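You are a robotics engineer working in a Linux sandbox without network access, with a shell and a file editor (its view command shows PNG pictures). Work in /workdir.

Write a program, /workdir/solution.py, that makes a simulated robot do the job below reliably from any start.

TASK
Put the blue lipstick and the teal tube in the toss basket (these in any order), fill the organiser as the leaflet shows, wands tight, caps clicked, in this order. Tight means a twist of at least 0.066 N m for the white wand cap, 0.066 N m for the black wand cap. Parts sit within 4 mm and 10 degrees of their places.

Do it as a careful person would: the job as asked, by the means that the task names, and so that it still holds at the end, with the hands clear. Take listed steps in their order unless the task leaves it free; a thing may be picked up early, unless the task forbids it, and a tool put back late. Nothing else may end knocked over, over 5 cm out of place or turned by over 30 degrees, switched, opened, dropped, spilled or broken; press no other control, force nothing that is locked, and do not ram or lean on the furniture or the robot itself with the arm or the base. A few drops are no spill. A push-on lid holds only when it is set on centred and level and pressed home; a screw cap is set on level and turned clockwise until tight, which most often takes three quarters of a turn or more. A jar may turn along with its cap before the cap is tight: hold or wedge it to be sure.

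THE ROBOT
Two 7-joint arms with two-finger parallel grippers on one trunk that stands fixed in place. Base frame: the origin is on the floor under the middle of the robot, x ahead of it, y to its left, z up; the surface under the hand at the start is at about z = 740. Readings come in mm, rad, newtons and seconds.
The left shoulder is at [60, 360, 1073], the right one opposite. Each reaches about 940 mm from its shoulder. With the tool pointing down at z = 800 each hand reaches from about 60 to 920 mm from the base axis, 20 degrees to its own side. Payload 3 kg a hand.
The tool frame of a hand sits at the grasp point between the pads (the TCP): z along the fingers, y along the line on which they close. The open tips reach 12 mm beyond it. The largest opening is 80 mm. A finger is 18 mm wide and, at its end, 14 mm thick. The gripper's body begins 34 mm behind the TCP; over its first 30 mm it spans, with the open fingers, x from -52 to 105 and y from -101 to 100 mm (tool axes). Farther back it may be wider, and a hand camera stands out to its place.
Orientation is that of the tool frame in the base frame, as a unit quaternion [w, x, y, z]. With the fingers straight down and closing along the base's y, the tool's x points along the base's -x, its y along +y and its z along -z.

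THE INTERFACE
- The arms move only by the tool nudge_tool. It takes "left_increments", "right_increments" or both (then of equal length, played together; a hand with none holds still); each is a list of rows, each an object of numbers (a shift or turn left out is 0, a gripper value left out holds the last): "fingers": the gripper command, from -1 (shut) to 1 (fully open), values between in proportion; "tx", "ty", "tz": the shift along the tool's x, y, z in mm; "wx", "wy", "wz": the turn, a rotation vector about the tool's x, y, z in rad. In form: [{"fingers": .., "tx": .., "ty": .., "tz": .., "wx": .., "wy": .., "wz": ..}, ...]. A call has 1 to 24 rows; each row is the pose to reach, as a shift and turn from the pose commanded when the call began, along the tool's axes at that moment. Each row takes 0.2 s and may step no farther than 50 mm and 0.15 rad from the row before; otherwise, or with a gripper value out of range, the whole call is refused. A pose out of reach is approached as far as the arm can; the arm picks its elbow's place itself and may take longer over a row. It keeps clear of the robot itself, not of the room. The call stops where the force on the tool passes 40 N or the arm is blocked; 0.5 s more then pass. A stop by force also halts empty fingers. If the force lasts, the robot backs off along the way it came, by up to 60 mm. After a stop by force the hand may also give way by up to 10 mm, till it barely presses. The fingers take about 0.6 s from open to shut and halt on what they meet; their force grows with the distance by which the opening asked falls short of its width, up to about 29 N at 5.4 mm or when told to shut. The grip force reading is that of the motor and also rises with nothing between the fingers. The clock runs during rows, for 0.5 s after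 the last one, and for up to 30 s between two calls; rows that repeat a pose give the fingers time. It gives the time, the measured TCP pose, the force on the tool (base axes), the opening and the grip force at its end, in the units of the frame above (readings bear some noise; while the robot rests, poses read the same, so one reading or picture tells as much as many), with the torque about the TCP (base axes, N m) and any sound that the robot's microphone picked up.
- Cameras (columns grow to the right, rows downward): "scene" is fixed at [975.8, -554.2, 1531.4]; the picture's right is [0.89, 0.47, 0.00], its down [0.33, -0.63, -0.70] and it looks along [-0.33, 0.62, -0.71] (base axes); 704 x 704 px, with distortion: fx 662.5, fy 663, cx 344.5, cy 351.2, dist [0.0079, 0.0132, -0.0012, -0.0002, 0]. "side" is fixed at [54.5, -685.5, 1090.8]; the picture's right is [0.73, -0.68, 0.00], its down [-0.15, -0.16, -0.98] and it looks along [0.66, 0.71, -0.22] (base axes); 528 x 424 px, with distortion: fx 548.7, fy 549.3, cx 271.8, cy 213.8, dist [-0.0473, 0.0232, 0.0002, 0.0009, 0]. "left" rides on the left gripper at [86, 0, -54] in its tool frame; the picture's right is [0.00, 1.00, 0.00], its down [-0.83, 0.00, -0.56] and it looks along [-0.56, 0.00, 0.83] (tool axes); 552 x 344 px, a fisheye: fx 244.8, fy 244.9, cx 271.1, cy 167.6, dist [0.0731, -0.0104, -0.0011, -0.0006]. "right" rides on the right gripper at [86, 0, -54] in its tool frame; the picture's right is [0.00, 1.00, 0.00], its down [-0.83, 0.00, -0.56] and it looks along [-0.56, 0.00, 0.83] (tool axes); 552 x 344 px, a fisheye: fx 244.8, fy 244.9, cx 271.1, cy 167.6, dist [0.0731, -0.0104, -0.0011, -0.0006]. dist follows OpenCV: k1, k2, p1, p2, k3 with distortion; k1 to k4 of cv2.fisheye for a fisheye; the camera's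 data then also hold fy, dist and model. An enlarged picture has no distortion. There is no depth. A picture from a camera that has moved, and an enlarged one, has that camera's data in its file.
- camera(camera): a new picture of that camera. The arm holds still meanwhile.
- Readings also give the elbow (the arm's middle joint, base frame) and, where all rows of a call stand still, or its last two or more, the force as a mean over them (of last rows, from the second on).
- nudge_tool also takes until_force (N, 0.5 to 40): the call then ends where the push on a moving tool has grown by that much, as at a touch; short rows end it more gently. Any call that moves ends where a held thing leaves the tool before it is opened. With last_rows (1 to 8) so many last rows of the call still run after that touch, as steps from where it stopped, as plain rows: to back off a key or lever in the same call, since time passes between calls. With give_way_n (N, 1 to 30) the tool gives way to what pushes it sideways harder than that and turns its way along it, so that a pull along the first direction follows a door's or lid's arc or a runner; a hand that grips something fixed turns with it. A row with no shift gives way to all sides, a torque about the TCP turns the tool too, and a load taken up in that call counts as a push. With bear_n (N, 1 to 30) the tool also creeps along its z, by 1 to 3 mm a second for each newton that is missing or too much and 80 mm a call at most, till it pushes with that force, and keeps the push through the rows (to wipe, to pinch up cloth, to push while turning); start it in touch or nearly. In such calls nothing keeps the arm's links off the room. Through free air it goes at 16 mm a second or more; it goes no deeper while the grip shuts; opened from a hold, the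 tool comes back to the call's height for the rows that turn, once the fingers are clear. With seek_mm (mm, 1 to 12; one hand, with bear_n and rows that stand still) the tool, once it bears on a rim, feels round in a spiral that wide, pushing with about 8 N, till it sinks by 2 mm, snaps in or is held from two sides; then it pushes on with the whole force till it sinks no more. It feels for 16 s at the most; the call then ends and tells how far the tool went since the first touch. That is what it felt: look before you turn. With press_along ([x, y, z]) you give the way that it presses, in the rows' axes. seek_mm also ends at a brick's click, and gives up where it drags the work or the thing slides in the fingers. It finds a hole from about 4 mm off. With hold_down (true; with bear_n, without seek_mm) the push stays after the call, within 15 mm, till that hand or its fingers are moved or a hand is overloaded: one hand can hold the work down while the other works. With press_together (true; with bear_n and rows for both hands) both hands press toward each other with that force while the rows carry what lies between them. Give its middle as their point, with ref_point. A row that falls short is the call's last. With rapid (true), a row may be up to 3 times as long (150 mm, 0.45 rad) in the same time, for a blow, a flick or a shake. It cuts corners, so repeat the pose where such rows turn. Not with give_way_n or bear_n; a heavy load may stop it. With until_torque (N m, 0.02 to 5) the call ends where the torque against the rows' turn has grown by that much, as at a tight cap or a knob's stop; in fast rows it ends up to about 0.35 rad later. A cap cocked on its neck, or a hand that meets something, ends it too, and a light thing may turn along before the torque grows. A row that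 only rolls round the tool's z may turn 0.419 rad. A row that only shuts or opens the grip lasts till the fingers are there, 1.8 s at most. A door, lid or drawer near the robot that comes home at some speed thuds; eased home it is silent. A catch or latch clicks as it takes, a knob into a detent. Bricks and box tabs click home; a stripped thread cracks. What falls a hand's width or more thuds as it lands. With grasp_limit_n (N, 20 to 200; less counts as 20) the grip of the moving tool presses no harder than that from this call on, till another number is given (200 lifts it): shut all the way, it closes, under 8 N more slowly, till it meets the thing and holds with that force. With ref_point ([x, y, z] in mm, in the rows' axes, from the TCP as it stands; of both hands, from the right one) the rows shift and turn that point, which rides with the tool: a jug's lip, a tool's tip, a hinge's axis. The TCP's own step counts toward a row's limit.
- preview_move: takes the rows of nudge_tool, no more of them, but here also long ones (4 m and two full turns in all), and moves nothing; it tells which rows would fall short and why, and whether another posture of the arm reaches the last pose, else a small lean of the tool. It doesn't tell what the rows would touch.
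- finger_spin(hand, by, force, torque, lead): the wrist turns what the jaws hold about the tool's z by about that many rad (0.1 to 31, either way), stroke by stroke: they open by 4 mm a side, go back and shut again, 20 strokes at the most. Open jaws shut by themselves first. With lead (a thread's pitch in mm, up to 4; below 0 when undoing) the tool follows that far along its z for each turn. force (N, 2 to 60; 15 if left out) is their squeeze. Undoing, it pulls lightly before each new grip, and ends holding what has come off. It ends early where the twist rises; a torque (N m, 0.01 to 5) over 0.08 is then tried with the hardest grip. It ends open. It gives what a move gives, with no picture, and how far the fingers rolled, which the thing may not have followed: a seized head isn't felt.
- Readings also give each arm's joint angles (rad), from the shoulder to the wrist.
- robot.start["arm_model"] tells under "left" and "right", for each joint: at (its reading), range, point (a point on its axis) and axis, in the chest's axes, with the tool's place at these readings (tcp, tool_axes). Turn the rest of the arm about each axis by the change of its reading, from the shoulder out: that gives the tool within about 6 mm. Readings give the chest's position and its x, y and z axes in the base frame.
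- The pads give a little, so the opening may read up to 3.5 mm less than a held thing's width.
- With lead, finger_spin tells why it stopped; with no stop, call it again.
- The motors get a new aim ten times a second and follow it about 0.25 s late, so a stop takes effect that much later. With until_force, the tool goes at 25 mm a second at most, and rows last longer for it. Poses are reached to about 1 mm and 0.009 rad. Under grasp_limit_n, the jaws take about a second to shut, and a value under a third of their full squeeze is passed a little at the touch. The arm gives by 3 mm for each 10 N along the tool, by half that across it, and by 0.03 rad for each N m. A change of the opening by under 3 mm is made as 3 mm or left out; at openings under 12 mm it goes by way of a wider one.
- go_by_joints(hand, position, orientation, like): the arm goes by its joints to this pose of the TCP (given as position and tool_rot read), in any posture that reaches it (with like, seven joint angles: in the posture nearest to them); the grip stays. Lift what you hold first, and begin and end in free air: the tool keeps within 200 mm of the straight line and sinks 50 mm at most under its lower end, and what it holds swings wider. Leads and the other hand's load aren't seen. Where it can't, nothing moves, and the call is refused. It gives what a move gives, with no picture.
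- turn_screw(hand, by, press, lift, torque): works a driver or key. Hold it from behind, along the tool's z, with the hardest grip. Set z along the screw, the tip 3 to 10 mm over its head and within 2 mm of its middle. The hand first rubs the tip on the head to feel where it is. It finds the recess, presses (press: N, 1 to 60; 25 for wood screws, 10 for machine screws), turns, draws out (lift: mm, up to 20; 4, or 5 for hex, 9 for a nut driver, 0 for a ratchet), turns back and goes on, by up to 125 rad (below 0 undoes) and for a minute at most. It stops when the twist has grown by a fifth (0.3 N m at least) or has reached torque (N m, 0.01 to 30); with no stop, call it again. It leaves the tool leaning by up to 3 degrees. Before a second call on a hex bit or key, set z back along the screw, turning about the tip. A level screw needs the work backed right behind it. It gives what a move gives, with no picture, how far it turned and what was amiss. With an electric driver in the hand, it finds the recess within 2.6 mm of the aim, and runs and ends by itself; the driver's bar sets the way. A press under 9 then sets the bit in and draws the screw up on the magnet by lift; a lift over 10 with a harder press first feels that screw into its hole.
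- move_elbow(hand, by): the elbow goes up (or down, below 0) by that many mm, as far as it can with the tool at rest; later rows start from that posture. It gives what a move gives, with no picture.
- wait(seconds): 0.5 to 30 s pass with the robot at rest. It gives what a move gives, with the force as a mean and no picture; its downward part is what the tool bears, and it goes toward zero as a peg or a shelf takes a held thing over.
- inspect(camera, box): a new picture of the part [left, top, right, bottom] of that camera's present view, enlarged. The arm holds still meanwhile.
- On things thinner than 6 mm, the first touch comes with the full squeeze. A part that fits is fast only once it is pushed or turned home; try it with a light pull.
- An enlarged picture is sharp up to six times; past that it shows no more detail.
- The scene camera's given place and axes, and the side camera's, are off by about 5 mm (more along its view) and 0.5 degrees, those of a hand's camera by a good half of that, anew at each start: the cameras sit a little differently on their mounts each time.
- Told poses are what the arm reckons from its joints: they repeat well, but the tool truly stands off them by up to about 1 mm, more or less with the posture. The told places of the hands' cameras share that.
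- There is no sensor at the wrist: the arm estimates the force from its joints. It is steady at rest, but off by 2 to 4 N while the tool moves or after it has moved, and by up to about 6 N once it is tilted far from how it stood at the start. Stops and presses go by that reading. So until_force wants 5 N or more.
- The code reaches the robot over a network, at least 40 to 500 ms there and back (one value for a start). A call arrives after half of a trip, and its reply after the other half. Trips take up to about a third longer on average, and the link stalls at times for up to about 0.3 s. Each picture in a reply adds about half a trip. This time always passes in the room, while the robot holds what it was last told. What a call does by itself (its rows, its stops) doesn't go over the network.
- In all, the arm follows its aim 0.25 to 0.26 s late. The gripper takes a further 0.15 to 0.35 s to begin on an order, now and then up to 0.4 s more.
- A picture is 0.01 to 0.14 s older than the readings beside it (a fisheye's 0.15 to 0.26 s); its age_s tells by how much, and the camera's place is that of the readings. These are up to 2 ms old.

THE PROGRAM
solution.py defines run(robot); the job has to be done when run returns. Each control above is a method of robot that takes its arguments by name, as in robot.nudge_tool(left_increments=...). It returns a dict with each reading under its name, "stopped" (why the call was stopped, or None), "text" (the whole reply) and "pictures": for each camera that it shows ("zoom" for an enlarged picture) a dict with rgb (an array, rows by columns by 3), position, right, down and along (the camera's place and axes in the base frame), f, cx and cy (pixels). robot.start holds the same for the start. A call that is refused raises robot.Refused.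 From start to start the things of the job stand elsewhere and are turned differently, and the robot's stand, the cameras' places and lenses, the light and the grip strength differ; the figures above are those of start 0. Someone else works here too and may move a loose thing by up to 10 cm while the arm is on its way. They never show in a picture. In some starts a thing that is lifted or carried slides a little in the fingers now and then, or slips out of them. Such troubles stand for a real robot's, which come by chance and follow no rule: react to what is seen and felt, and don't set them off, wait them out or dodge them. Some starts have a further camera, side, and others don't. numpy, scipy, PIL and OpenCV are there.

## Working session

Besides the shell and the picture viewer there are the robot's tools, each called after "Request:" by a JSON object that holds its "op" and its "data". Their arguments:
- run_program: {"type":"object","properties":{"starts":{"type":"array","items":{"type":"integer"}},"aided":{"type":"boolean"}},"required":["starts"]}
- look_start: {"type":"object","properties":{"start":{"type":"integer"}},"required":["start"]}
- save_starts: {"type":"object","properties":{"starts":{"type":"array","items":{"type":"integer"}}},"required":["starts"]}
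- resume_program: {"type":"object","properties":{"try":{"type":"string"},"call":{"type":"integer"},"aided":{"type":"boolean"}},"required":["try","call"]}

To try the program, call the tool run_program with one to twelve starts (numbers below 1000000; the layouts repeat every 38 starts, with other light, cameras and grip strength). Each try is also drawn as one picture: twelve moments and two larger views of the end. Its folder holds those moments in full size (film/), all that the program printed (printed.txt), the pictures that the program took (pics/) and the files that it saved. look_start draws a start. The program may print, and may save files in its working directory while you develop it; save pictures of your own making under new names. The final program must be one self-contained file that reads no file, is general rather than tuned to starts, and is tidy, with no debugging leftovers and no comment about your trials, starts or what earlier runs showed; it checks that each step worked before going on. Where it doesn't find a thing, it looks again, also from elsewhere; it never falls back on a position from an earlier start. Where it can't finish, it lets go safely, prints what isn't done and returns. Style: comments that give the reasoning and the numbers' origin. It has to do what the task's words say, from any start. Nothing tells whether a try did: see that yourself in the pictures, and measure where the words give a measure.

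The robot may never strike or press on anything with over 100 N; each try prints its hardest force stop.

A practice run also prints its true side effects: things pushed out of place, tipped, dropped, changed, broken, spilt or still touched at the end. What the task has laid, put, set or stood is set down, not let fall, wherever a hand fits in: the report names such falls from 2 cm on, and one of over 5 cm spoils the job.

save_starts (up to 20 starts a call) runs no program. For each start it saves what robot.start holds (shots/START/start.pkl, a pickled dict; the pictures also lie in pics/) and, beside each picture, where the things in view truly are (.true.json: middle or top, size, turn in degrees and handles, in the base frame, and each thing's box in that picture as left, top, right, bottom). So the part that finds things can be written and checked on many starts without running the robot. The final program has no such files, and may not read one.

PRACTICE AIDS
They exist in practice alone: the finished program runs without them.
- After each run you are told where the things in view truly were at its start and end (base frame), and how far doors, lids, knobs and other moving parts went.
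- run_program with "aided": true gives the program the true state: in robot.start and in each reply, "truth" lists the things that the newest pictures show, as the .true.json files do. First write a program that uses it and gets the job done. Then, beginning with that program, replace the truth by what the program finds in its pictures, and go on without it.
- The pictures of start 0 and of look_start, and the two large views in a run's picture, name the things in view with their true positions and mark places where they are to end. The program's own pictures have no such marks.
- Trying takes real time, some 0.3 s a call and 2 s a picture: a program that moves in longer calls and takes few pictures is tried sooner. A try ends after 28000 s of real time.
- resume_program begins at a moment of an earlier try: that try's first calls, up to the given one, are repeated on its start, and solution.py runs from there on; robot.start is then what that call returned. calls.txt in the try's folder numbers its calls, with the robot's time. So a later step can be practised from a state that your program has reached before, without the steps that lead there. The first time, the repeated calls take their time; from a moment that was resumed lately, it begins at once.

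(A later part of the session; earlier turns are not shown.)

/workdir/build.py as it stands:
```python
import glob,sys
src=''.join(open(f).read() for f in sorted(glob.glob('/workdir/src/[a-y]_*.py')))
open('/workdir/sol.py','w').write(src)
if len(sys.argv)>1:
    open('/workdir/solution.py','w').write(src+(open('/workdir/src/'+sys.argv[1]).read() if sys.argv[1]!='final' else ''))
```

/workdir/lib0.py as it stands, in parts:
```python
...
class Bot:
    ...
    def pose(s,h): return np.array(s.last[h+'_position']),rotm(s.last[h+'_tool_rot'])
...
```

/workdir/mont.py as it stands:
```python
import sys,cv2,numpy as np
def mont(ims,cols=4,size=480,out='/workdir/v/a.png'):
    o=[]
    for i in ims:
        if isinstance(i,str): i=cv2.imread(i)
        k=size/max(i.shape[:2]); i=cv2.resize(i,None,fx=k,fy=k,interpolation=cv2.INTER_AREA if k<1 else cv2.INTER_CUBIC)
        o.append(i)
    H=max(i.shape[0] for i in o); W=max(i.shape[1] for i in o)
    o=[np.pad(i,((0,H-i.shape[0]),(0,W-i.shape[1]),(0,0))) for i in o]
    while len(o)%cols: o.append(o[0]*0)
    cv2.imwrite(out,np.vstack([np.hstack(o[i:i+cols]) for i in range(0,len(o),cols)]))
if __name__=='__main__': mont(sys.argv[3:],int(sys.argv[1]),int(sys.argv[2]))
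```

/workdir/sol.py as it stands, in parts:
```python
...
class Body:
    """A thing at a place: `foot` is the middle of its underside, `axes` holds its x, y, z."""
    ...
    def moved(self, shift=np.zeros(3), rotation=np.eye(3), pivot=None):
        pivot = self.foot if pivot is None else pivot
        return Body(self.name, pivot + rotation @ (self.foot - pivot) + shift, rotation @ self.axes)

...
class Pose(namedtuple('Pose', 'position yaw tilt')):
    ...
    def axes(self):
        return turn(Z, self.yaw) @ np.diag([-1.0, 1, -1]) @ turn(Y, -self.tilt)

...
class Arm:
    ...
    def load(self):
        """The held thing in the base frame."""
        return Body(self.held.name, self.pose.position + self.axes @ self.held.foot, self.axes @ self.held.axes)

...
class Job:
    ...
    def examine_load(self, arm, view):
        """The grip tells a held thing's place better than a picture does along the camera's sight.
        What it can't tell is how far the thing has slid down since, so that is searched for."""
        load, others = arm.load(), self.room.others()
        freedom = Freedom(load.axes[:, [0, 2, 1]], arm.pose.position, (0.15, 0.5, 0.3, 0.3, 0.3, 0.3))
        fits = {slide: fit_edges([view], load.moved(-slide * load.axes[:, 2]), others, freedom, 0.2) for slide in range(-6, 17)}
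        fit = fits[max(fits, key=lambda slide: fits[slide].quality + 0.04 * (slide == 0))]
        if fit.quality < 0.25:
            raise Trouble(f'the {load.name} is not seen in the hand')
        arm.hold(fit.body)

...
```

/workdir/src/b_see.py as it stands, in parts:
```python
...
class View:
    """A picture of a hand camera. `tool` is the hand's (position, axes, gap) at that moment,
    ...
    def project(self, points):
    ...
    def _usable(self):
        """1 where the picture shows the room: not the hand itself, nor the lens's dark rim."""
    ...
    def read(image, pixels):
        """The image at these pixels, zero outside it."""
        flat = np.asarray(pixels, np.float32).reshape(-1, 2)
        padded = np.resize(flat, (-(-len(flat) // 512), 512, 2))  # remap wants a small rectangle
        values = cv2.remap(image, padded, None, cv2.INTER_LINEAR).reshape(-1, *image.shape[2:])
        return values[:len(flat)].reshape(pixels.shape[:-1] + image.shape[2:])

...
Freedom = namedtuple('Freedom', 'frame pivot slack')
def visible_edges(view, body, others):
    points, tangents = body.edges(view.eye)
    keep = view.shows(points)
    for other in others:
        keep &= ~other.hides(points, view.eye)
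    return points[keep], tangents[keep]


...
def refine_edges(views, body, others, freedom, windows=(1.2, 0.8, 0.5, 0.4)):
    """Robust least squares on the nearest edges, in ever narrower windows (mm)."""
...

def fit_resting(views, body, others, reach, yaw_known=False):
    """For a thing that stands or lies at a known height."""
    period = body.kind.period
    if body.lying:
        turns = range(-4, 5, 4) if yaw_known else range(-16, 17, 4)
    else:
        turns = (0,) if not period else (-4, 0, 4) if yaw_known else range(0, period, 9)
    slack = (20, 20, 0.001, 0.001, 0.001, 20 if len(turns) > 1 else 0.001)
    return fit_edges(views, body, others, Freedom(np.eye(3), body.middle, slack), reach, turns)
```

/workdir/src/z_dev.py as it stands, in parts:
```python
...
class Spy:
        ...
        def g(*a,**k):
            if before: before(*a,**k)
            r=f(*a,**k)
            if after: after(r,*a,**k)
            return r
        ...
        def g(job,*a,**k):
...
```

Request:
{"op": "run_program", "data": {"starts": [1,2,3,10,11,12,13,14,15,17,18,19], "aided": true}}

```text
start 1: the program ran to its end; ended at 175 s after 84 calls; force stops 0; side effects: toss stick is still touched; picture: runs/019_start1/film.png
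truly, at the start (base frame, mm): blue lipstick middle [516.0, 348.0, 770.0], turned -84.0 degrees; toss basket top [658.0, -265.0, 742.0], turned -90.0 degrees; teal tube middle [809.0, 383.0, 781.0], turned -62.0 degrees; marble organiser middle [736.0, 65.0, 755.0], turned -25.0 degrees; gold satin lipstick middle [639.0, 251.0, 774.0], turned 10.0 degrees; black satin lipstick middle [531.0, 183.0, 774.0], turned 88.0 degrees; red satin lipstick middle [881.0, 373.0, 774.0], turned 165.0 degrees; green satin lipstick middle [659.0, 211.0, 778.0], turned -165.0 degrees; pink lip cream middle [556.0, 17.0, 773.0], turned 126.0 degrees; orange lip cream middle [571.0, -83.0, 789.0], turned -117.0 degrees; purple lip cream middle [580.0, -195.0, 773.0], turned 110.0 degrees; brown lip cream middle [713.0, -132.0, 789.0], turned -85.0 degrees; gold lipstick cap middle [601.0, 104.0, 762.0], turned 141.0 degrees; black lipstick cap middle [487.0, 37.0, 762.0], turned -121.0 degrees; red lipstick cap middle [744.0, 256.0, 762.0], turned -87.0 degrees; white wand cap middle [779.0, -93.0, 795.0], turned -91.0 degrees
truly, at the end (base frame, mm): blue lipstick middle [369.0, -8.0, 791.0], turned -134.0 degrees; toss basket top [658.0, -265.0, 742.0], turned -90.0 degrees; teal tube middle [809.0, 383.0, 781.0], turned -62.0 degrees; marble organiser middle [736.0, 65.0, 755.0], turned -25.0 degrees; gold satin lipstick middle [639.0, 251.0, 774.0], turned 10.0 degrees; black satin lipstick middle [531.0, 183.0, 774.0], turned 88.0 degrees; red satin lipstick middle [881.0, 373.0, 774.0], turned 165.0 degrees; green satin lipstick middle [659.0, 211.0, 778.0], turned -165.0 degrees; pink lip cream middle [556.0, 17.0, 773.0], turned 126.0 degrees; orange lip cream middle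 [571.0, -83.0, 789.0], turned -117.0 degrees; purple lip cream middle [580.0, -195.0, 773.0], turned 110.0 degrees; brown lip cream middle [713.0, -132.0, 789.0], turned -85.0 degrees; gold lipstick cap middle [601.0, 104.0, 762.0], turned 141.0 degrees; black lipstick cap middle [487.0, 37.0, 762.0], turned -121.0 degrees; red lipstick cap middle [744.0, 256.0, 762.0], turned -87.0 degrees; white wand cap middle [779.0, -93.0, 795.0], turned -91.0 degrees
EXC IndexError('index 1 is out of bounds for axis 0 with size 1')
done 0/15 calls 84 real 214 cpu 21

start 2: the program ran to its end; ended at 180 s after 85 calls; force stops 0; side effects: toss stick is still touched; picture: runs/019_start2/film.png
truly, at the start (base frame, mm): blue lipstick middle [800.0, 269.0, 770.0], turned -20.0 degrees; toss basket top [708.0, -265.0, 742.0], turned -90.0 degrees; teal tube middle [680.0, 390.0, 781.0], turned -63.0 degrees; marble organiser middle [571.0, 50.0, 755.0], turned 146.0 degrees; gold satin lipstick middle [603.0, 271.0, 774.0], turned -137.0 degrees; black satin lipstick middle [739.0, 245.0, 774.0], turned 166.0 degrees; red satin lipstick middle [629.0, 363.0, 774.0], turned 152.0 degrees; green satin lipstick middle [949.0, 309.0, 778.0], turned -176.0 degrees; pink lip cream middle [766.0, 193.0, 773.0], turned -151.0 degrees; orange lip cream middle [822.0, -84.0, 789.0], turned -64.0 degrees; purple lip cream middle [728.0, 295.0, 773.0], turned 144.0 degrees; brown lip cream middle [816.0, -148.0, 789.0], turned -49.0 degrees; gold lipstick cap middle [858.0, 212.0, 762.0], turned -53.0 degrees; black lipstick cap middle [708.0, -76.0, 762.0], turned 54.0 degrees; red lipstick cap middle [816.0, 341.0, 762.0], turned -33.0 degrees; white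 wand cap middle [766.0, 16.0, 795.0], turned -82.0 degrees
truly, at the end (base frame, mm): blue lipstick middle [389.0, -31.0, 789.0], turned -118.0 degrees; toss basket top [708.0, -265.0, 742.0], turned -90.0 degrees; teal tube middle [680.0, 390.0, 781.0], turned -63.0 degrees; marble organiser middle [571.0, 50.0, 755.0], turned 146.0 degrees; gold satin lipstick middle [603.0, 271.0, 774.0], turned -137.0 degrees; black satin lipstick middle [739.0, 245.0, 774.0], turned 166.0 degrees; red satin lipstick middle [629.0, 363.0, 774.0], turned 152.0 degrees; green satin lipstick middle [949.0, 309.0, 778.0], turned -176.0 degrees; pink lip cream middle [766.0, 193.0, 773.0], turned -151.0 degrees; orange lip cream middle [822.0, -84.0, 789.0], turned -64.0 degrees; purple lip cream middle [728.0, 295.0, 773.0], turned 144.0 degrees; brown lip cream middle [816.0, -148.0, 789.0], turned -49.0 degrees; gold lipstick cap middle [858.0, 212.0, 762.0], turned -53.0 degrees; black lipstick cap middle [708.0, -76.0, 762.0], turned 54.0 degrees; red lipstick cap middle [816.0, 341.0, 762.0], turned -33.0 degrees; white wand cap middle [766.0, 16.0, 795.0], turned -82.0 degrees
EXC IndexError('index 1 is out of bounds for axis 0 with size 1')
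done 0/15 calls 85 real 223 cpu 21

start 3: the program ran to its end; ended at 156 s after 85 calls; force stops 0; side effects: toss stick is still touched; picture: runs/019_start3/film.png
truly, at the start (base frame, mm): blue lipstick middle [433.0, -22.0, 770.0], turned 109.0 degrees; toss basket top [608.0, -315.0, 742.0], turned -90.0 degrees; teal tube middle [725.0, 251.0, 781.0], turned -53.0 degrees; marble organiser middle [601.0, -49.0, 755.0], turned -179.0 degrees; gold satin lipstick middle [544.0, 355.0, 774.0], turned -108.0 degrees; black satin lipstick middle [747.0, -19.0, 774.0], turned -163.0 degrees; red satin lipstick middle [544.0, 81.0, 774.0], turned 151.0 degrees; green satin lipstick middle [677.0, 97.0, 778.0], turned -68.0 degrees; pink lip cream middle [483.0, 33.0, 773.0], turned -35.0 degrees; orange lip cream middle [652.0, -134.0, 789.0], turned -76.0 degrees; purple lip cream middle [686.0, -291.0, 773.0], turned -23.0 degrees; brown lip cream middle [594.0, -183.0, 789.0], turned -90.0 degrees; gold lipstick cap middle [441.0, 189.0, 762.0], turned -174.0 degrees; black lipstick cap middle [481.0, -119.0, 762.0], turned -115.0 degrees; red lipstick cap middle [529.0, 165.0, 762.0], turned 154.0 degrees; white wand cap middle [700.0, -193.0, 795.0], turned -93.0 degrees
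truly, at the end (base frame, mm): blue lipstick middle [607.0, -339.0, 895.0], turned 69.0 degrees; toss basket top [608.0, -315.0, 742.0], turned -90.0 degrees; teal tube middle [725.0, 251.0, 781.0], turned -53.0 degrees; marble organiser middle [601.0, -49.0, 755.0], turned -179.0 degrees; gold satin lipstick middle [544.0, 355.0, 774.0], turned -108.0 degrees; black satin lipstick middle [747.0, -19.0, 774.0], turned -163.0 degrees; red satin lipstick middle [544.0, 81.0, 774.0], turned 151.0 degrees; green satin lipstick middle [677.0, 97.0, 778.0], turned -68.0 degrees; pink lip cream middle [483.0, 33.0, 773.0], turned -35.0 degrees; orange lip cream middle [652.0, -134.0, 789.0], turned -76.0 degrees; purple lip cream middle [686.0, -291.0, 773.0], turned -23.0 degrees; brown lip cream middle [594.0, -183.0, 789.0], turned -90.0 degrees; gold lipstick cap middle [441.0, 189.0, 762.0], turned -174.0 degrees; black lipstick cap middle [481.0, -119.0, 762.0], turned -115.0 degrees; red lipstick cap middle [529.0, 165.0, 762.0], turned 154.0 degrees; white wand cap middle [700.0, -193.0, 795.0], turned -93.0 degrees
EXC IndexError('index 1 is out of bounds for axis 0 with size 1')
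done 0/15 calls 85 real 196 cpu 19

start 10: the program ran to its end; ended at 154 s after 83 calls; force stops 0; side effects: toss stick is still touched; picture: runs/019_start10/film.png
truly, at the start (base frame, mm): blue lipstick middle [729.0, 288.0, 770.0], turned -57.0 degrees; toss basket top [788.0, -182.0, 742.0], turned 168.0 degrees; teal tube middle [825.0, 337.0, 781.0], turned -37.0 degrees; marble organiser middle [600.0, 122.0, 755.0], turned 171.0 degrees; gold satin lipstick middle [452.0, 245.0, 774.0], turned 81.0 degrees; black satin lipstick middle [801.0, 173.0, 774.0], turned 54.0 degrees; red satin lipstick middle [823.0, 224.0, 774.0], turned -144.0 degrees; green satin lipstick middle [769.0, 468.0, 778.0], turned -179.0 degrees; pink lip cream middle [520.0, -109.0, 773.0], turned 147.0 degrees; orange lip cream middle [600.0, 29.0, 789.0], turned -66.0 degrees; purple lip cream middle [844.0, 172.0, 773.0], turned 88.0 degrees; brown lip cream middle [588.0, -23.0, 789.0], turned -81.0 degrees; gold lipstick cap middle [619.0, 283.0, 762.0], turned -105.0 degrees; black lipstick cap middle [746.0, 170.0, 762.0], turned -176.0 degrees; red lipstick cap middle [503.0, 315.0, 762.0], turned 19.0 degrees; white wand cap middle [754.0, -35.0, 795.0], turned -104.0 degrees
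truly, at the end (base frame, mm): blue lipstick middle [371.0, 0.0, 791.0], turned -127.0 degrees; toss basket top [788.0, -182.0, 742.0], turned 168.0 degrees; teal tube middle [825.0, 337.0, 781.0], turned -37.0 degrees; marble organiser middle [600.0, 122.0, 755.0], turned 171.0 degrees; gold satin lipstick middle [452.0, 245.0, 774.0], turned 81.0 degrees; black satin lipstick middle [801.0, 173.0, 774.0], turned 54.0 degrees; red satin lipstick middle [823.0, 224.0, 774.0], turned -144.0 degrees; green satin lipstick middle [769.0, 468.0, 778.0], turned -179.0 degrees; pink lip cream middle [520.0, -109.0, 773.0], turned 147.0 degrees; orange lip cream middle [600.0, 29.0, 789.0], turned -66.0 degrees; purple lip cream middle [844.0, 172.0, 773.0], turned 88.0 degrees; brown lip cream middle [588.0, -23.0, 789.0], turned -81.0 degrees; gold lipstick cap middle [619.0, 283.0, 762.0], turned -105.0 degrees; black lipstick cap middle [746.0, 170.0, 762.0], turned -176.0 degrees; red lipstick cap middle [503.0, 315.0, 762.0], turned 19.0 degrees; white wand cap middle [754.0, -35.0, 795.0], turned -104.0 degrees
EXC IndexError('index 1 is out of bounds for axis 0 with size 1')
done 0/15 calls 83 real 173 cpu 19

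start 11: the program ran to its end; ended at 164 s after 85 calls; force stops 0; side effects: toss stick is still touched; picture: runs/019_start11/film.png
truly, at the start (base frame, mm): blue lipstick middle [759.0, 287.0, 770.0], turned 94.0 degrees; toss basket top [679.0, -236.0, 742.0], turned 19.0 degrees; teal tube middle [673.0, 391.0, 781.0], turned -53.0 degrees; marble organiser middle [542.0, 52.0, 755.0], turned -39.0 degrees; gold satin lipstick middle [622.0, 215.0, 774.0], turned 180.0 degrees; black satin lipstick middle [679.0, 254.0, 774.0], turned -168.0 degrees; red satin lipstick middle [548.0, 227.0, 774.0], turned -92.0 degrees; green satin lipstick middle [686.0, 178.0, 778.0], turned -121.0 degrees; pink lip cream middle [757.0, -83.0, 773.0], turned 51.0 degrees; orange lip cream middle [697.0, 11.0, 789.0], turned -60.0 degrees; purple lip cream middle [763.0, -12.0, 773.0], turned 126.0 degrees; brown lip cream middle [567.0, -152.0, 789.0], turned -97.0 degrees; gold lipstick cap middle [770.0, 79.0, 762.0], turned -150.0 degrees; black lipstick cap middle [764.0, 376.0, 762.0], turned 91.0 degrees; red lipstick cap middle [399.0, 145.0, 762.0], turned 128.0 degrees; white wand cap middle [685.0, -52.0, 795.0], turned -88.0 degrees
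truly, at the end (base frame, mm): blue lipstick middle [635.0, -192.0, 896.0], turned 93.0 degrees; toss basket top [679.0, -236.0, 742.0], turned 19.0 degrees; teal tube middle [673.0, 391.0, 781.0], turned -53.0 degrees; marble organiser middle [542.0, 52.0, 755.0], turned -39.0 degrees; gold satin lipstick middle [622.0, 215.0, 774.0], turned 180.0 degrees; black satin lipstick middle [679.0, 254.0, 774.0], turned -168.0 degrees; red satin lipstick middle [548.0, 227.0, 774.0], turned -92.0 degrees; green satin lipstick middle [686.0, 178.0, 778.0], turned -121.0 degrees; pink lip cream middle [757.0, -83.0, 773.0], turned 51.0 degrees; orange lip cream middle [697.0, 11.0, 789.0], turned -60.0 degrees; purple lip cream middle [763.0, -12.0, 773.0], turned 126.0 degrees; brown lip cream middle [567.0, -152.0, 789.0], turned -97.0 degrees; gold lipstick cap middle [770.0, 79.0, 762.0], turned -150.0 degrees; black lipstick cap middle [764.0, 376.0, 762.0], turned 91.0 degrees; red lipstick cap middle [399.0, 145.0, 762.0], turned 128.0 degrees; white wand cap middle [685.0, -52.0, 795.0], turned -88.0 degrees
EXC IndexError('index 1 is out of bounds for axis 0 with size 1')
done 0/15 calls 85 real 195 cpu 21

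start 12: the program ran to its end; ended at 182 s after 84 calls; force stops 0; side effects: toss stick is still touched; picture: runs/019_start12/film.png
truly, at the start (base frame, mm): blue lipstick middle [525.0, 503.0, 770.0], turned 72.0 degrees; toss basket top [668.0, -121.0, 742.0], turned 177.0 degrees; teal tube middle [627.0, 352.0, 781.0], turned -100.0 degrees; marble organiser middle [515.0, 178.0, 755.0], turned 61.0 degrees; gold satin lipstick middle [603.0, 399.0, 774.0], turned 40.0 degrees; black satin lipstick middle [675.0, 272.0, 774.0], turned -155.0 degrees; red satin lipstick middle [670.0, 347.0, 774.0], turned 13.0 degrees; green satin lipstick middle [717.0, 132.0, 778.0], turned 124.0 degrees; pink lip cream middle [462.0, 14.0, 773.0], turned -105.0 degrees; orange lip cream middle [529.0, 37.0, 789.0], turned -77.0 degrees; purple lip cream middle [675.0, 123.0, 773.0], turned -119.0 degrees; brown lip cream middle [631.0, 86.0, 789.0], turned -86.0 degrees; gold lipstick cap middle [772.0, 279.0, 762.0], turned 166.0 degrees; black lipstick cap middle [472.0, 401.0, 762.0], turned -71.0 degrees; red lipstick cap middle [697.0, 209.0, 762.0], turned -175.0 degrees; white wand cap middle [704.0, 57.0, 795.0], turned -82.0 degrees
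truly, at the end (base frame, mm): blue lipstick middle [679.0, -107.0, 896.0], turned 52.0 degrees; toss basket top [668.0, -121.0, 742.0], turned 177.0 degrees; teal tube middle [627.0, 352.0, 781.0], turned -100.0 degrees; marble organiser middle [515.0, 178.0, 755.0], turned 61.0 degrees; gold satin lipstick middle [603.0, 399.0, 774.0], turned 40.0 degrees; black satin lipstick middle [675.0, 272.0, 774.0], turned -155.0 degrees; red satin lipstick middle [670.0, 347.0, 774.0], turned 13.0 degrees; green satin lipstick middle [717.0, 132.0, 778.0], turned 124.0 degrees; pink lip cream middle [462.0, 14.0, 773.0], turned -105.0 degrees; orange lip cream middle [529.0, 37.0, 789.0], turned -77.0 degrees; purple lip cream middle [675.0, 123.0, 773.0], turned -119.0 degrees; brown lip cream middle [631.0, 86.0, 789.0], turned -86.0 degrees; gold lipstick cap middle [772.0, 279.0, 762.0], turned 166.0 degrees; black lipstick cap middle [472.0, 401.0, 762.0], turned -71.0 degrees; red lipstick cap middle [697.0, 209.0, 762.0], turned -175.0 degrees; white wand cap middle [704.0, 57.0, 795.0], turned -82.0 degrees
EXC IndexError('index 1 is out of bounds for axis 0 with size 1')
done 0/15 calls 84 real 225 cpu 20

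start 13: the program ran to its end; ended at 171 s after 82 calls; force stops 0; side effects: toss stick is still touched; picture: runs/019_start13/film.png
truly, at the start (base frame, mm): blue lipstick middle [665.0, 479.0, 770.0], turned 80.0 degrees; toss basket top [690.0, -176.0, 742.0], turned 5.0 degrees; teal tube middle [705.0, 335.0, 781.0], turned -83.0 degrees; marble organiser middle [659.0, 112.0, 755.0], turned 172.0 degrees; gold satin lipstick middle [632.0, -11.0, 774.0], turned -28.0 degrees; black satin lipstick middle [829.0, 333.0, 774.0], turned -69.0 degrees; red satin lipstick middle [514.0, 19.0, 774.0], turned -83.0 degrees; green satin lipstick middle [792.0, 221.0, 778.0], turned 131.0 degrees; pink lip cream middle [575.0, 226.0, 773.0], turned -15.0 degrees; orange lip cream middle [602.0, -58.0, 789.0], turned -78.0 degrees; purple lip cream middle [516.0, 125.0, 773.0], turned -5.0 degrees; brown lip cream middle [592.0, -98.0, 789.0], turned -111.0 degrees; gold lipstick cap middle [488.0, 306.0, 762.0], turned -69.0 degrees; black lipstick cap middle [749.0, 224.0, 762.0], turned 173.0 degrees; red lipstick cap middle [754.0, 329.0, 762.0], turned -129.0 degrees; white wand cap middle [776.0, -19.0, 795.0], turned -88.0 degrees
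truly, at the end (base frame, mm): blue lipstick middle [624.0, -163.0, 896.0], turned 40.0 degrees; toss basket top [690.0, -176.0, 742.0], turned 5.0 degrees; teal tube middle [705.0, 335.0, 781.0], turned -83.0 degrees; marble organiser middle [659.0, 112.0, 755.0], turned 172.0 degrees; gold satin lipstick middle [632.0, -11.0, 774.0], turned -28.0 degrees; black satin lipstick middle [829.0, 333.0, 774.0], turned -69.0 degrees; red satin lipstick middle [514.0, 19.0, 774.0], turned -83.0 degrees; green satin lipstick middle [792.0, 221.0, 778.0], turned 131.0 degrees; pink lip cream middle [575.0, 226.0, 773.0], turned -15.0 degrees; orange lip cream middle [602.0, -58.0, 789.0], turned -78.0 degrees; purple lip cream middle [516.0, 125.0, 773.0], turned -5.0 degrees; brown lip cream middle [592.0, -98.0, 789.0], turned -111.0 degrees; gold lipstick cap middle [488.0, 306.0, 762.0], turned -69.0 degrees; black lipstick cap middle [749.0, 224.0, 762.0], turned 173.0 degrees; red lipstick cap middle [754.0, 329.0, 762.0], turned -129.0 degrees; white wand cap middle [776.0, -19.0, 795.0], turned -88.0 degrees
EXC IndexError('index 1 is out of bounds for axis 0 with size 1')
done 0/15 calls 82 real 213 cpu 20

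start 14: the program ran to its end; ended at 160 s after 86 calls; force stops 0; side effects: toss stick is still touched; picture: runs/019_start14/film.png
truly, at the start (base frame, mm): blue lipstick middle [523.0, 188.0, 770.0], turned -61.0 degrees; toss basket top [568.0, -236.0, 742.0], turned -15.0 degrees; teal tube middle [689.0, 369.0, 781.0], turned -36.0 degrees; marble organiser middle [633.0, 55.0, 755.0], turned -89.0 degrees; gold satin lipstick middle [810.0, 418.0, 774.0], turned -136.0 degrees; black satin lipstick middle [696.0, 259.0, 774.0], turned -174.0 degrees; red satin lipstick middle [426.0, 81.0, 774.0], turned -152.0 degrees; green satin lipstick middle [632.0, 244.0, 778.0], turned -24.0 degrees; pink lip cream middle [548.0, 39.0, 773.0], turned 98.0 degrees; orange lip cream middle [750.0, -62.0, 789.0], turned -102.0 degrees; purple lip cream middle [788.0, 69.0, 773.0], turned 114.0 degrees; brown lip cream middle [587.0, -66.0, 789.0], turned -83.0 degrees; gold lipstick cap middle [736.0, 72.0, 762.0], turned -50.0 degrees; black lipstick cap middle [527.0, -60.0, 762.0], turned -126.0 degrees; red lipstick cap middle [461.0, 191.0, 762.0], turned -119.0 degrees; white wand cap middle [700.0, -94.0, 795.0], turned -101.0 degrees
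truly, at the end (base frame, mm): blue lipstick middle [591.0, -243.0, 895.0], turned -111.0 degrees; toss basket top [568.0, -236.0, 742.0], turned -15.0 degrees; teal tube middle [689.0, 369.0, 781.0], turned -36.0 degrees; marble organiser middle [633.0, 55.0, 755.0], turned -89.0 degrees; gold satin lipstick middle [810.0, 418.0, 774.0], turned -136.0 degrees; black satin lipstick middle [696.0, 259.0, 774.0], turned -174.0 degrees; red satin lipstick middle [426.0, 81.0, 774.0], turned -152.0 degrees; green satin lipstick middle [632.0, 244.0, 778.0], turned -24.0 degrees; pink lip cream middle [548.0, 39.0, 773.0], turned 98.0 degrees; orange lip cream middle [750.0, -62.0, 789.0], turned -102.0 degrees; purple lip cream middle [788.0, 69.0, 773.0], turned 114.0 degrees; brown lip cream middle [587.0, -66.0, 789.0], turned -83.0 degrees; gold lipstick cap middle [736.0, 72.0, 762.0], turned -50.0 degrees; black lipstick cap middle [527.0, -60.0, 762.0], turned -126.0 degrees; red lipstick cap middle [461.0, 191.0, 762.0], turned -119.0 degrees; white wand cap middle [700.0, -94.0, 795.0], turned -101.0 degrees
EXC IndexError('index 1 is out of bounds for axis 0 with size 1')
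done 0/15 calls 86 real 204 cpu 19

start 15: the program ran to its end; ended at 176 s after 85 calls; force stops 0; side effects: toss stick is still touched; picture: runs/019_start15/film.png
truly, at the start (base frame, mm): blue lipstick middle [759.0, 352.0, 770.0], turned 1.0 degrees; toss basket top [550.0, -234.0, 742.0], turned -24.0 degrees; teal tube middle [693.0, 402.0, 781.0], turned -94.0 degrees; marble organiser middle [682.0, 239.0, 755.0], turned -172.0 degrees; gold satin lipstick middle [649.0, 361.0, 774.0], turned -121.0 degrees; black satin lipstick middle [450.0, 304.0, 774.0], turned -150.0 degrees; red satin lipstick middle [650.0, 95.0, 774.0], turned 170.0 degrees; green satin lipstick middle [785.0, 103.0, 778.0], turned -170.0 degrees; pink lip cream middle [574.0, -43.0, 773.0], turned -132.0 degrees; orange lip cream middle [522.0, -51.0, 789.0], turned -112.0 degrees; purple lip cream middle [486.0, 8.0, 773.0], turned 130.0 degrees; brown lip cream middle [597.0, -96.0, 789.0], turned -110.0 degrees; gold lipstick cap middle [585.0, 356.0, 762.0], turned 122.0 degrees; black lipstick cap middle [785.0, -85.0, 762.0], turned 16.0 degrees; red lipstick cap middle [454.0, 357.0, 762.0], turned 147.0 degrees; white wand cap middle [691.0, -87.0, 795.0], turned -89.0 degrees
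truly, at the end (base frame, mm): blue lipstick middle [562.0, -225.0, 894.0], turned 15.0 degrees; toss basket top [550.0, -234.0, 742.0], turned -24.0 degrees; teal tube middle [693.0, 402.0, 781.0], turned -94.0 degrees; marble organiser middle [682.0, 239.0, 755.0], turned -172.0 degrees; gold satin lipstick middle [649.0, 361.0, 774.0], turned -121.0 degrees; black satin lipstick middle [450.0, 304.0, 774.0], turned -150.0 degrees; red satin lipstick middle [650.0, 95.0, 774.0], turned 170.0 degrees; green satin lipstick middle [785.0, 103.0, 778.0], turned -170.0 degrees; pink lip cream middle [574.0, -43.0, 773.0], turned -132.0 degrees; orange lip cream middle [522.0, -51.0, 789.0], turned -112.0 degrees; purple lip cream middle [486.0, 8.0, 773.0], turned 130.0 degrees; brown lip cream middle [597.0, -96.0, 789.0], turned -110.0 degrees; gold lipstick cap middle [585.0, 356.0, 762.0], turned 122.0 degrees; black lipstick cap middle [785.0, -85.0, 762.0], turned 16.0 degrees; red lipstick cap middle [454.0, 357.0, 762.0], turned 147.0 degrees; white wand cap middle [691.0, -87.0, 795.0], turned -89.0 degrees
EXC IndexError('index 1 is out of bounds for axis 0 with size 1')
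done 0/15 calls 85 real 215 cpu 20

start 17: the program ran to its end; ended at 173 s after 83 calls; force stops 0; side effects: toss stick is still touched; picture: runs/019_start17/film.png
truly, at the start (base frame, mm): blue lipstick middle [667.0, 316.0, 770.0], turned 16.0 degrees; toss basket top [472.0, -133.0, 742.0], turned -134.0 degrees; teal tube middle [771.0, 361.0, 781.0], turned -88.0 degrees; marble organiser middle [602.0, 91.0, 755.0], turned -91.0 degrees; gold satin lipstick middle [702.0, 446.0, 774.0], turned -154.0 degrees; black satin lipstick middle [726.0, 164.0, 774.0], turned -149.0 degrees; red satin lipstick middle [729.0, 254.0, 774.0], turned 135.0 degrees; green satin lipstick middle [584.0, 222.0, 778.0], turned -84.0 degrees; pink lip cream middle [480.0, -3.0, 773.0], turned 25.0 degrees; orange lip cream middle [591.0, -76.0, 789.0], turned -98.0 degrees; purple lip cream middle [724.0, 16.0, 773.0], turned -45.0 degrees; brown lip cream middle [674.0, -78.0, 789.0], turned -118.0 degrees; gold lipstick cap middle [581.0, 284.0, 762.0], turned 90.0 degrees; black lipstick cap middle [774.0, 13.0, 762.0], turned 7.0 degrees; red lipstick cap middle [699.0, 68.0, 762.0], turned -7.0 degrees; white wand cap middle [692.0, -133.0, 795.0], turned -86.0 degrees
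truly, at the end (base frame, mm): blue lipstick middle [454.0, -151.0, 895.0], turned -63.0 degrees; toss basket top [472.0, -133.0, 742.0], turned -134.0 degrees; teal tube middle [771.0, 361.0, 781.0], turned -88.0 degrees; marble organiser middle [602.0, 91.0, 755.0], turned -91.0 degrees; gold satin lipstick middle [702.0, 446.0, 774.0], turned -154.0 degrees; black satin lipstick middle [726.0, 164.0, 774.0], turned -149.0 degrees; red satin lipstick middle [729.0, 254.0, 774.0], turned 135.0 degrees; green satin lipstick middle [584.0, 222.0, 778.0], turned -84.0 degrees; pink lip cream middle [480.0, -3.0, 773.0], turned 25.0 degrees; orange lip cream middle [591.0, -76.0, 789.0], turned -98.0 degrees; purple lip cream middle [724.0, 16.0, 773.0], turned -45.0 degrees; brown lip cream middle [674.0, -78.0, 789.0], turned -118.0 degrees; gold lipstick cap middle [581.0, 284.0, 762.0], turned 90.0 degrees; black lipstick cap middle [774.0, 13.0, 762.0], turned 7.0 degrees; red lipstick cap middle [699.0, 68.0, 762.0], turned -7.0 degrees; white wand cap middle [692.0, -133.0, 795.0], turned -86.0 degrees
EXC IndexError('index 1 is out of bounds for axis 0 with size 1')
done 0/15 calls 83 real 188 cpu 17

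start 18: the program ran to its end; ended at 171 s after 85 calls; force stops 0; side effects: toss stick is still touched; picture: runs/019_start18/film.png
truly, at the start (base frame, mm): blue lipstick middle [565.0, 460.0, 770.0], turned 37.0 degrees; toss basket top [673.0, -174.0, 742.0], turned -172.0 degrees; teal tube middle [680.0, 263.0, 781.0], turned -79.0 degrees; marble organiser middle [687.0, 88.0, 755.0], turned -147.0 degrees; gold satin lipstick middle [506.0, 331.0, 774.0], turned -155.0 degrees; black satin lipstick middle [748.0, 467.0, 774.0], turned 101.0 degrees; red satin lipstick middle [512.0, 219.0, 774.0], turned -118.0 degrees; green satin lipstick middle [753.0, 300.0, 778.0], turned 103.0 degrees; pink lip cream middle [551.0, 115.0, 773.0], turned -21.0 degrees; orange lip cream middle [598.0, -40.0, 789.0], turned -117.0 degrees; purple lip cream middle [533.0, -151.0, 773.0], turned 162.0 degrees; brown lip cream middle [656.0, -54.0, 789.0], turned -93.0 degrees; gold lipstick cap middle [585.0, 276.0, 762.0], turned 163.0 degrees; black lipstick cap middle [553.0, 6.0, 762.0], turned 167.0 degrees; red lipstick cap middle [589.0, 353.0, 762.0], turned -78.0 degrees; white wand cap middle [730.0, -40.0, 795.0], turned -86.0 degrees
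truly, at the end (base frame, mm): blue lipstick middle [640.0, -157.0, 894.0], turned -23.0 degrees; toss basket top [673.0, -174.0, 742.0], turned -172.0 degrees; teal tube middle [680.0, 263.0, 781.0], turned -79.0 degrees; marble organiser middle [687.0, 88.0, 755.0], turned -147.0 degrees; gold satin lipstick middle [506.0, 331.0, 774.0], turned -155.0 degrees; black satin lipstick middle [748.0, 467.0, 774.0], turned 101.0 degrees; red satin lipstick middle [512.0, 219.0, 774.0], turned -118.0 degrees; green satin lipstick middle [753.0, 300.0, 778.0], turned 103.0 degrees; pink lip cream middle [551.0, 115.0, 773.0], turned -21.0 degrees; orange lip cream middle [598.0, -40.0, 789.0], turned -117.0 degrees; purple lip cream middle [533.0, -151.0, 773.0], turned 162.0 degrees; brown lip cream middle [656.0, -54.0, 789.0], turned -93.0 degrees; gold lipstick cap middle [585.0, 276.0, 762.0], turned 163.0 degrees; black lipstick cap middle [553.0, 6.0, 762.0], turned 167.0 degrees; red lipstick cap middle [589.0, 353.0, 762.0], turned -78.0 degrees; white wand cap middle [730.0, -40.0, 795.0], turned -86.0 degrees
EXC IndexError('index 1 is out of bounds for axis 0 with size 1')
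done 0/15 calls 85 real 201 cpu 20

start 19: the program ran to its end; ended at 160 s after 84 calls; force stops 0; side effects: toss stick is still touched; picture: runs/019_start19/film.png
truly, at the start (base frame, mm): blue lipstick middle [764.0, 266.0, 770.0], turned 62.0 degrees; toss basket top [596.0, -241.0, 742.0], turned 19.0 degrees; teal tube middle [641.0, 338.0, 781.0], turned -109.0 degrees; marble organiser middle [549.0, 53.0, 755.0], turned -85.0 degrees; gold satin lipstick middle [808.0, 56.0, 774.0], turned -98.0 degrees; black satin lipstick middle [780.0, 98.0, 774.0], turned -12.0 degrees; red satin lipstick middle [609.0, 201.0, 774.0], turned -14.0 degrees; green satin lipstick middle [658.0, 279.0, 778.0], turned 11.0 degrees; pink lip cream middle [707.0, -21.0, 773.0], turned -12.0 degrees; orange lip cream middle [776.0, -9.0, 789.0], turned -95.0 degrees; purple lip cream middle [638.0, -69.0, 773.0], turned -41.0 degrees; brown lip cream middle [723.0, -186.0, 789.0], turned -58.0 degrees; gold lipstick cap middle [389.0, 251.0, 762.0], turned 17.0 degrees; black lipstick cap middle [764.0, 308.0, 762.0], turned 109.0 degrees; red lipstick cap middle [479.0, 339.0, 762.0], turned 143.0 degrees; white wand cap middle [764.0, -80.0, 795.0], turned -81.0 degrees
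truly, at the end (base frame, mm): blue lipstick middle [561.0, -230.0, 895.0], turned 62.0 degrees; toss basket top [596.0, -241.0, 742.0], turned 19.0 degrees; teal tube middle [641.0, 338.0, 781.0], turned -109.0 degrees; marble organiser middle [549.0, 53.0, 755.0], turned -85.0 degrees; gold satin lipstick middle [808.0, 56.0, 774.0], turned -98.0 degrees; black satin lipstick middle [780.0, 98.0, 774.0], turned -12.0 degrees; red satin lipstick middle [609.0, 201.0, 774.0], turned -14.0 degrees; green satin lipstick middle [658.0, 279.0, 778.0], turned 11.0 degrees; pink lip cream middle [707.0, -21.0, 773.0], turned -12.0 degrees; orange lip cream middle [776.0, -9.0, 789.0], turned -95.0 degrees; purple lip cream middle [638.0, -69.0, 773.0], turned -41.0 degrees; brown lip cream middle [723.0, -186.0, 789.0], turned -58.0 degrees; gold lipstick cap middle [389.0, 251.0, 762.0], turned 17.0 degrees; black lipstick cap middle [764.0, 308.0, 762.0], turned 109.0 degrees; red lipstick cap middle [479.0, 339.0, 762.0], turned 143.0 degrees; white wand cap middle [764.0, -80.0, 795.0], turned -81.0 degrees
EXC IndexError('index 1 is out of bounds for axis 0 with size 1')
done 0/15 calls 84 real 181 cpu 18
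```

```bash
cd /workdir && export OMP_NUM_THREADS=1 && cat off.py | head -40 && cat > kp.py <<'EOF'
from sol import *
import pickle,sys,time,glob
from mont import mont
np.set_printoptions(precision=1,suppress=True,linewidth=200)
TN={'gold cap':'gold lipstick cap','black cap':'black lipstick cap','red cap':'red lipstick cap','gold lipstick':'gold satin lipstick','black lipstick':'black satin lipstick','red lipstick':'red satin lipstick','green lipstick':'green satin lipstick','organiser':'marble organiser','basket':'toss basket'}
def kept(run): return pickle.load(open('/workdir/runs/%s/kept.pkl'%run,'rb'))
def kview(k):
    p=dict(k['pic']); p['rgb']=cv2.imdecode(p['rgb'],1); v=View(p,k['tool'],k['white'],np.zeros(6)); v.eye,v.axes=k['eye'],k['axes']; v.usable=v._usable(); return v
def tcentre(k,name):
    t=k['T'].get(TN.get(name,name)); return None if not t else np.array(t.get('centre') or t['top'])
def overlay(v,bodies,others=(),gain=1.3):
    im=cv2.convertScaleAbs(v.picture['rgb'][...,::-1].copy(),alpha=gain)
    for b,c in zip(bodies,((0,255,0),(0,0,255),(255,0,0),(0,255,255))):
        for p in v.project(visible_edges(v,b,[o for o in others if o.name!=b.name])[0]): cv2.circle(im,(int(p[0]),int(p[1])),1,c,-1)
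    return im
EOF
python - <<'EOF'
s=open('/workdir/src/b_see.py').read()
s=s.replace("def fit_resting(",'''def fit_held(view, load, others, pivot):
    """The grip tells a held thing's place better than a picture does along the camera's sight.
    What it can't tell is how far the thing has slid along itself since, so that is searched for."""
    others = [other for other in others if np.linalg.norm(other.foot - load.foot) < 200]
    freedom = Freedom(load.axes[:, [0, 2, 1]], pivot, (0.15, 0.5, 0.3, 0.3, 0.3, 0.3))
    fits = {slide: refine_edges([view], load.moved(-slide * load.axes[:, 2]), others, freedom, (0.8, 0.5)) for slide in range(-6, 17)}
    return fits[max(fits, key=lambda slide: fits[slide].quality + 0.04 * (slide == 0))]


def fit_resting(''')
open('/workdir/src/b_see.py','w').write(s)
s=open('/workdir/src/f_job.py').read()
a=s.index('        """The grip tells a held'); b=s.index("        if fit.quality < 0.25:")
s=s[:a]+"        load = arm.load()\n        fit = fit_held(view, load, self.room.others(), arm.pose.position)\n"+s[b:]
open('/workdir/src/f_job.py','w').write(s)
EOF
python build.py; cat > t20.py <<'EOF'
from kp import *
import random
random.seed(1); rows=[]
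for run in sys.argv[1:]:
    for k in kept(run):
        if k['tag']!='examine_load': continue
        v=kview(k); load=Body(*k['bodies'][0]); others=[Body(*o) for o in k['others']]; c=tcentre(k,load.name)
        t0=time.time(); f=fit_held(v,load,others,k['tool'][0]); dt=time.time()-t0
        d=random.uniform(2,10); g=fit_held(v,load.moved(d*load.axes[:,2]),others,k['tool'][0])
        loc=lambda x:(x@load.axes)
        sh=loc(f.body.foot-load.foot); sh2=loc(g.body.foot-load.foot)
        rows.append((*sh,*sh2,f.quality,dt))
        if abs(sh).max()>1.3 or abs(sh2-sh).max()>1 or f.quality<0.5 or (c is not None and abs(f.body.middle-c).max()>2): print(run,k['n'],load.name,'q %.2f'%f.quality,'shift',sh,'with slide %.0f'%d,sh2,'%.2f'%g.quality,'err0',None if c is None else loc(load.middle-c),'err',None if c is None else loc(f.body.middle-c))
r=np.array(rows); np.set_printoptions(precision=2); print(len(r),r.mean(0),r.std(0))
EOF
python t20.py 017_start4 017_start6 017_start2 & python t20.py 017_start9 017_start3 017_start1; wait
```

```text
import sys,time,pickle,glob,numpy as np,cv2
import sol; from sol import *
from dev import data,truth,loadpic
from mont import mont
np.set_printoptions(precision=2,suppress=True,linewidth=200)
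def tname(n): return {'gold cap':'gold lipstick cap','black cap':'black lipstick cap','red cap':'red lipstick cap','gold lipstick':'gold satin lipstick','black lipstick':'black satin lipstick','red lipstick':'red satin lipstick','green lipstick':'green satin lipstick','organiser':'marble organiser','basket':'toss basket'}.get(n,n)
def tbodies(T):
    B={}
    for n in KINDS:
        t=T.get(tname(n))
        if t: B[n]=Body(n,[*(t.get('centre') or t['top'])[:2],t['foot_top_z'][0] if 'foot_top_z' in t else 740],turn(Z,t['yaw']))
    return B
def overlay(v,bodies,others=(),k=1,flip=True):
    im=cv2.convertScaleAbs(cv2.resize(v.picture['rgb'][...,::-1],None,fx=k,fy=k,interpolation=cv2.INTER_CUBIC),alpha=1.25)
    for b,c in zip(bodies,[(0,255,0),(255,128,0),(0,0,255),(255,0,255)]*9):
        p,t=visible_edges(v,b,[o for o in others if o.name!=b.name])
        for q in v.project(p): cv2.circle(im,tuple(np.rint(((q+.5)*k-.5)*8).astype(int)),8,c,-1,cv2.LINE_AA,3)
    return im[::-1,::-1].copy() if flip else im
def oldviews(f):
    M=pickle.load(open('mounts.pkl','rb')); d=data(f); W={}
    for h in HANDS:
        W[h]=np.median(np.concatenate([r['pic']['rgb'][60:220:4,100:450:4].reshape(-1,3) for r in d['rec'] if r['kind']=='survey' and r['hand']==h]),0)
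    for r in d['rec']: r['v']=View(r['pic'],(*r['pose'],80),W[r['hand']],M[f,r['hand']])
    return d
def newviews(f,cal=True):
    d=data(f); M=pickle.load(open('mounts.pkl','rb'))
    W={h:np.median(np.concatenate([r['pic']['rgb'][60:220:4,100:450:4].reshape(-1,3) for r in d['rec'] if r['kind']=='survey' and r['hand']==h]),0) for h in HANDS}
    for r in d['rec']: r['v']=View(r['pic'],r['tool'],W[r['hand']],M.get((f,r['hand']),np.zeros(6)) if cal else np.zeros(6))
    return d
017_start9 218 purple lip cream q 0.86 shift [-0.2  0.2 -1.6] with slide 8 [-0.2  0.2 -1.5] 0.85 err0 [0.7 0.8 0.4] err [ 0.6  0.9 -1.2]
017_start9 242 purple lip cream q 0.68 shift [ 0.2  0.3 -2.2] with slide 3 [ 0.2  0.3 -2.2] 0.67 err0 [-2.5  1.1 -0.8] err [-2.5  1.3 -3. ]
017_start9 245 purple lip cream q 0.71 shift [ 0.1 -0.1  0.2] with slide 2 [ 0.  -0.1  1.3] 0.71 err0 [ 0.5  0.9 -3. ] err [ 0.5  0.8 -2.8]
017_start9 322 brown lip cream q 0.53 shift [-0.9  0.5 -3.9] with slide 8 [-0.9  0.5 -3.9] 0.53 err0 [ 3.3 -0.  -7.4] err [  2.9   0.1 -11.3]
017_start9 673 gold lipstick q 0.69 shift [ 0.1 -0.6  1.7] with slide 2 [ 0.1 -0.6  1.8] 0.68 err0 [-0.3  0.5 -0.5] err [-0.3  0.   1.2]
017_start9 677 gold lipstick q 0.83 shift [-0.2 -0.1  0.2] with slide 2 [ 0.6 -0.  -2.3] 0.84 err0 [ 0.7 -0.6  0. ] err [ 0.6 -0.7  0.2]
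017_start9 768 green lipstick q 0.36 shift [ 0.  -0.3 -0.8] with slide 5 [ 0.  -0.3 -0.7] 0.34 err0 [-1.   2.2  0.5] err [-0.9  2.  -0.3]
017_start3 131 teal tube q 0.63 shift [-0.2  0.1  0.5] with slide 2 [-0.6  0.   1.6] 0.64 err0 [ 0.5  1.4 -0. ] err [0.4 1.3 0.5]
45 [-0.    0.06 -0.12  0.03  0.06 -0.14  0.76  0.52] [0.29 0.36 0.84 0.34 0.36 0.99 0.11 0.15]
017_start4 546 black lipstick q 0.76 shift [0.  0.  0.1] with slide 10 [ 0. -0.  0.] 0.76 err0 [-2.6 -0.1 -0.4] err [-2.6 -0.1 -0.2]
017_start6 108 teal tube q 0.64 shift [-0.3 -0.1  2.8] with slide 5 [-0.4 -0.1  2.9] 0.63 err0 [-1.3 -0.  -1.8] err [-1.4  0.   1. ]
017_start6 263 white wand cap q 0.32 shift [-0.2 -0.1 -0.2] with slide 4 [ 0.1  0.1 -0.6] 0.31 err0 [-0.3 -0.1 -0.1] err [-0.4 -0.2 -0.3]
017_start2 105 blue lipstick q 0.48 shift [-0.2  1.  -3.2] with slide 9 [-0.2  1.1 -3.2] 0.47 err0 [0.2 0.  2.5] err [ 0.1  0.8 -0.7]
017_start2 125 blue lipstick q 0.86 shift [ 0.2 -0.8 -4.8] with slide 6 [ 0.2 -0.8 -4.8] 0.85 err0 [0.7 1.  5.5] err [0.8 0.5 0.7]
55 [-0.1   0.06 -0.11 -0.08  0.06 -0.14  0.77  0.52] [0.24 0.39 0.91 0.33 0.39 0.96 0.1  0.17]
```

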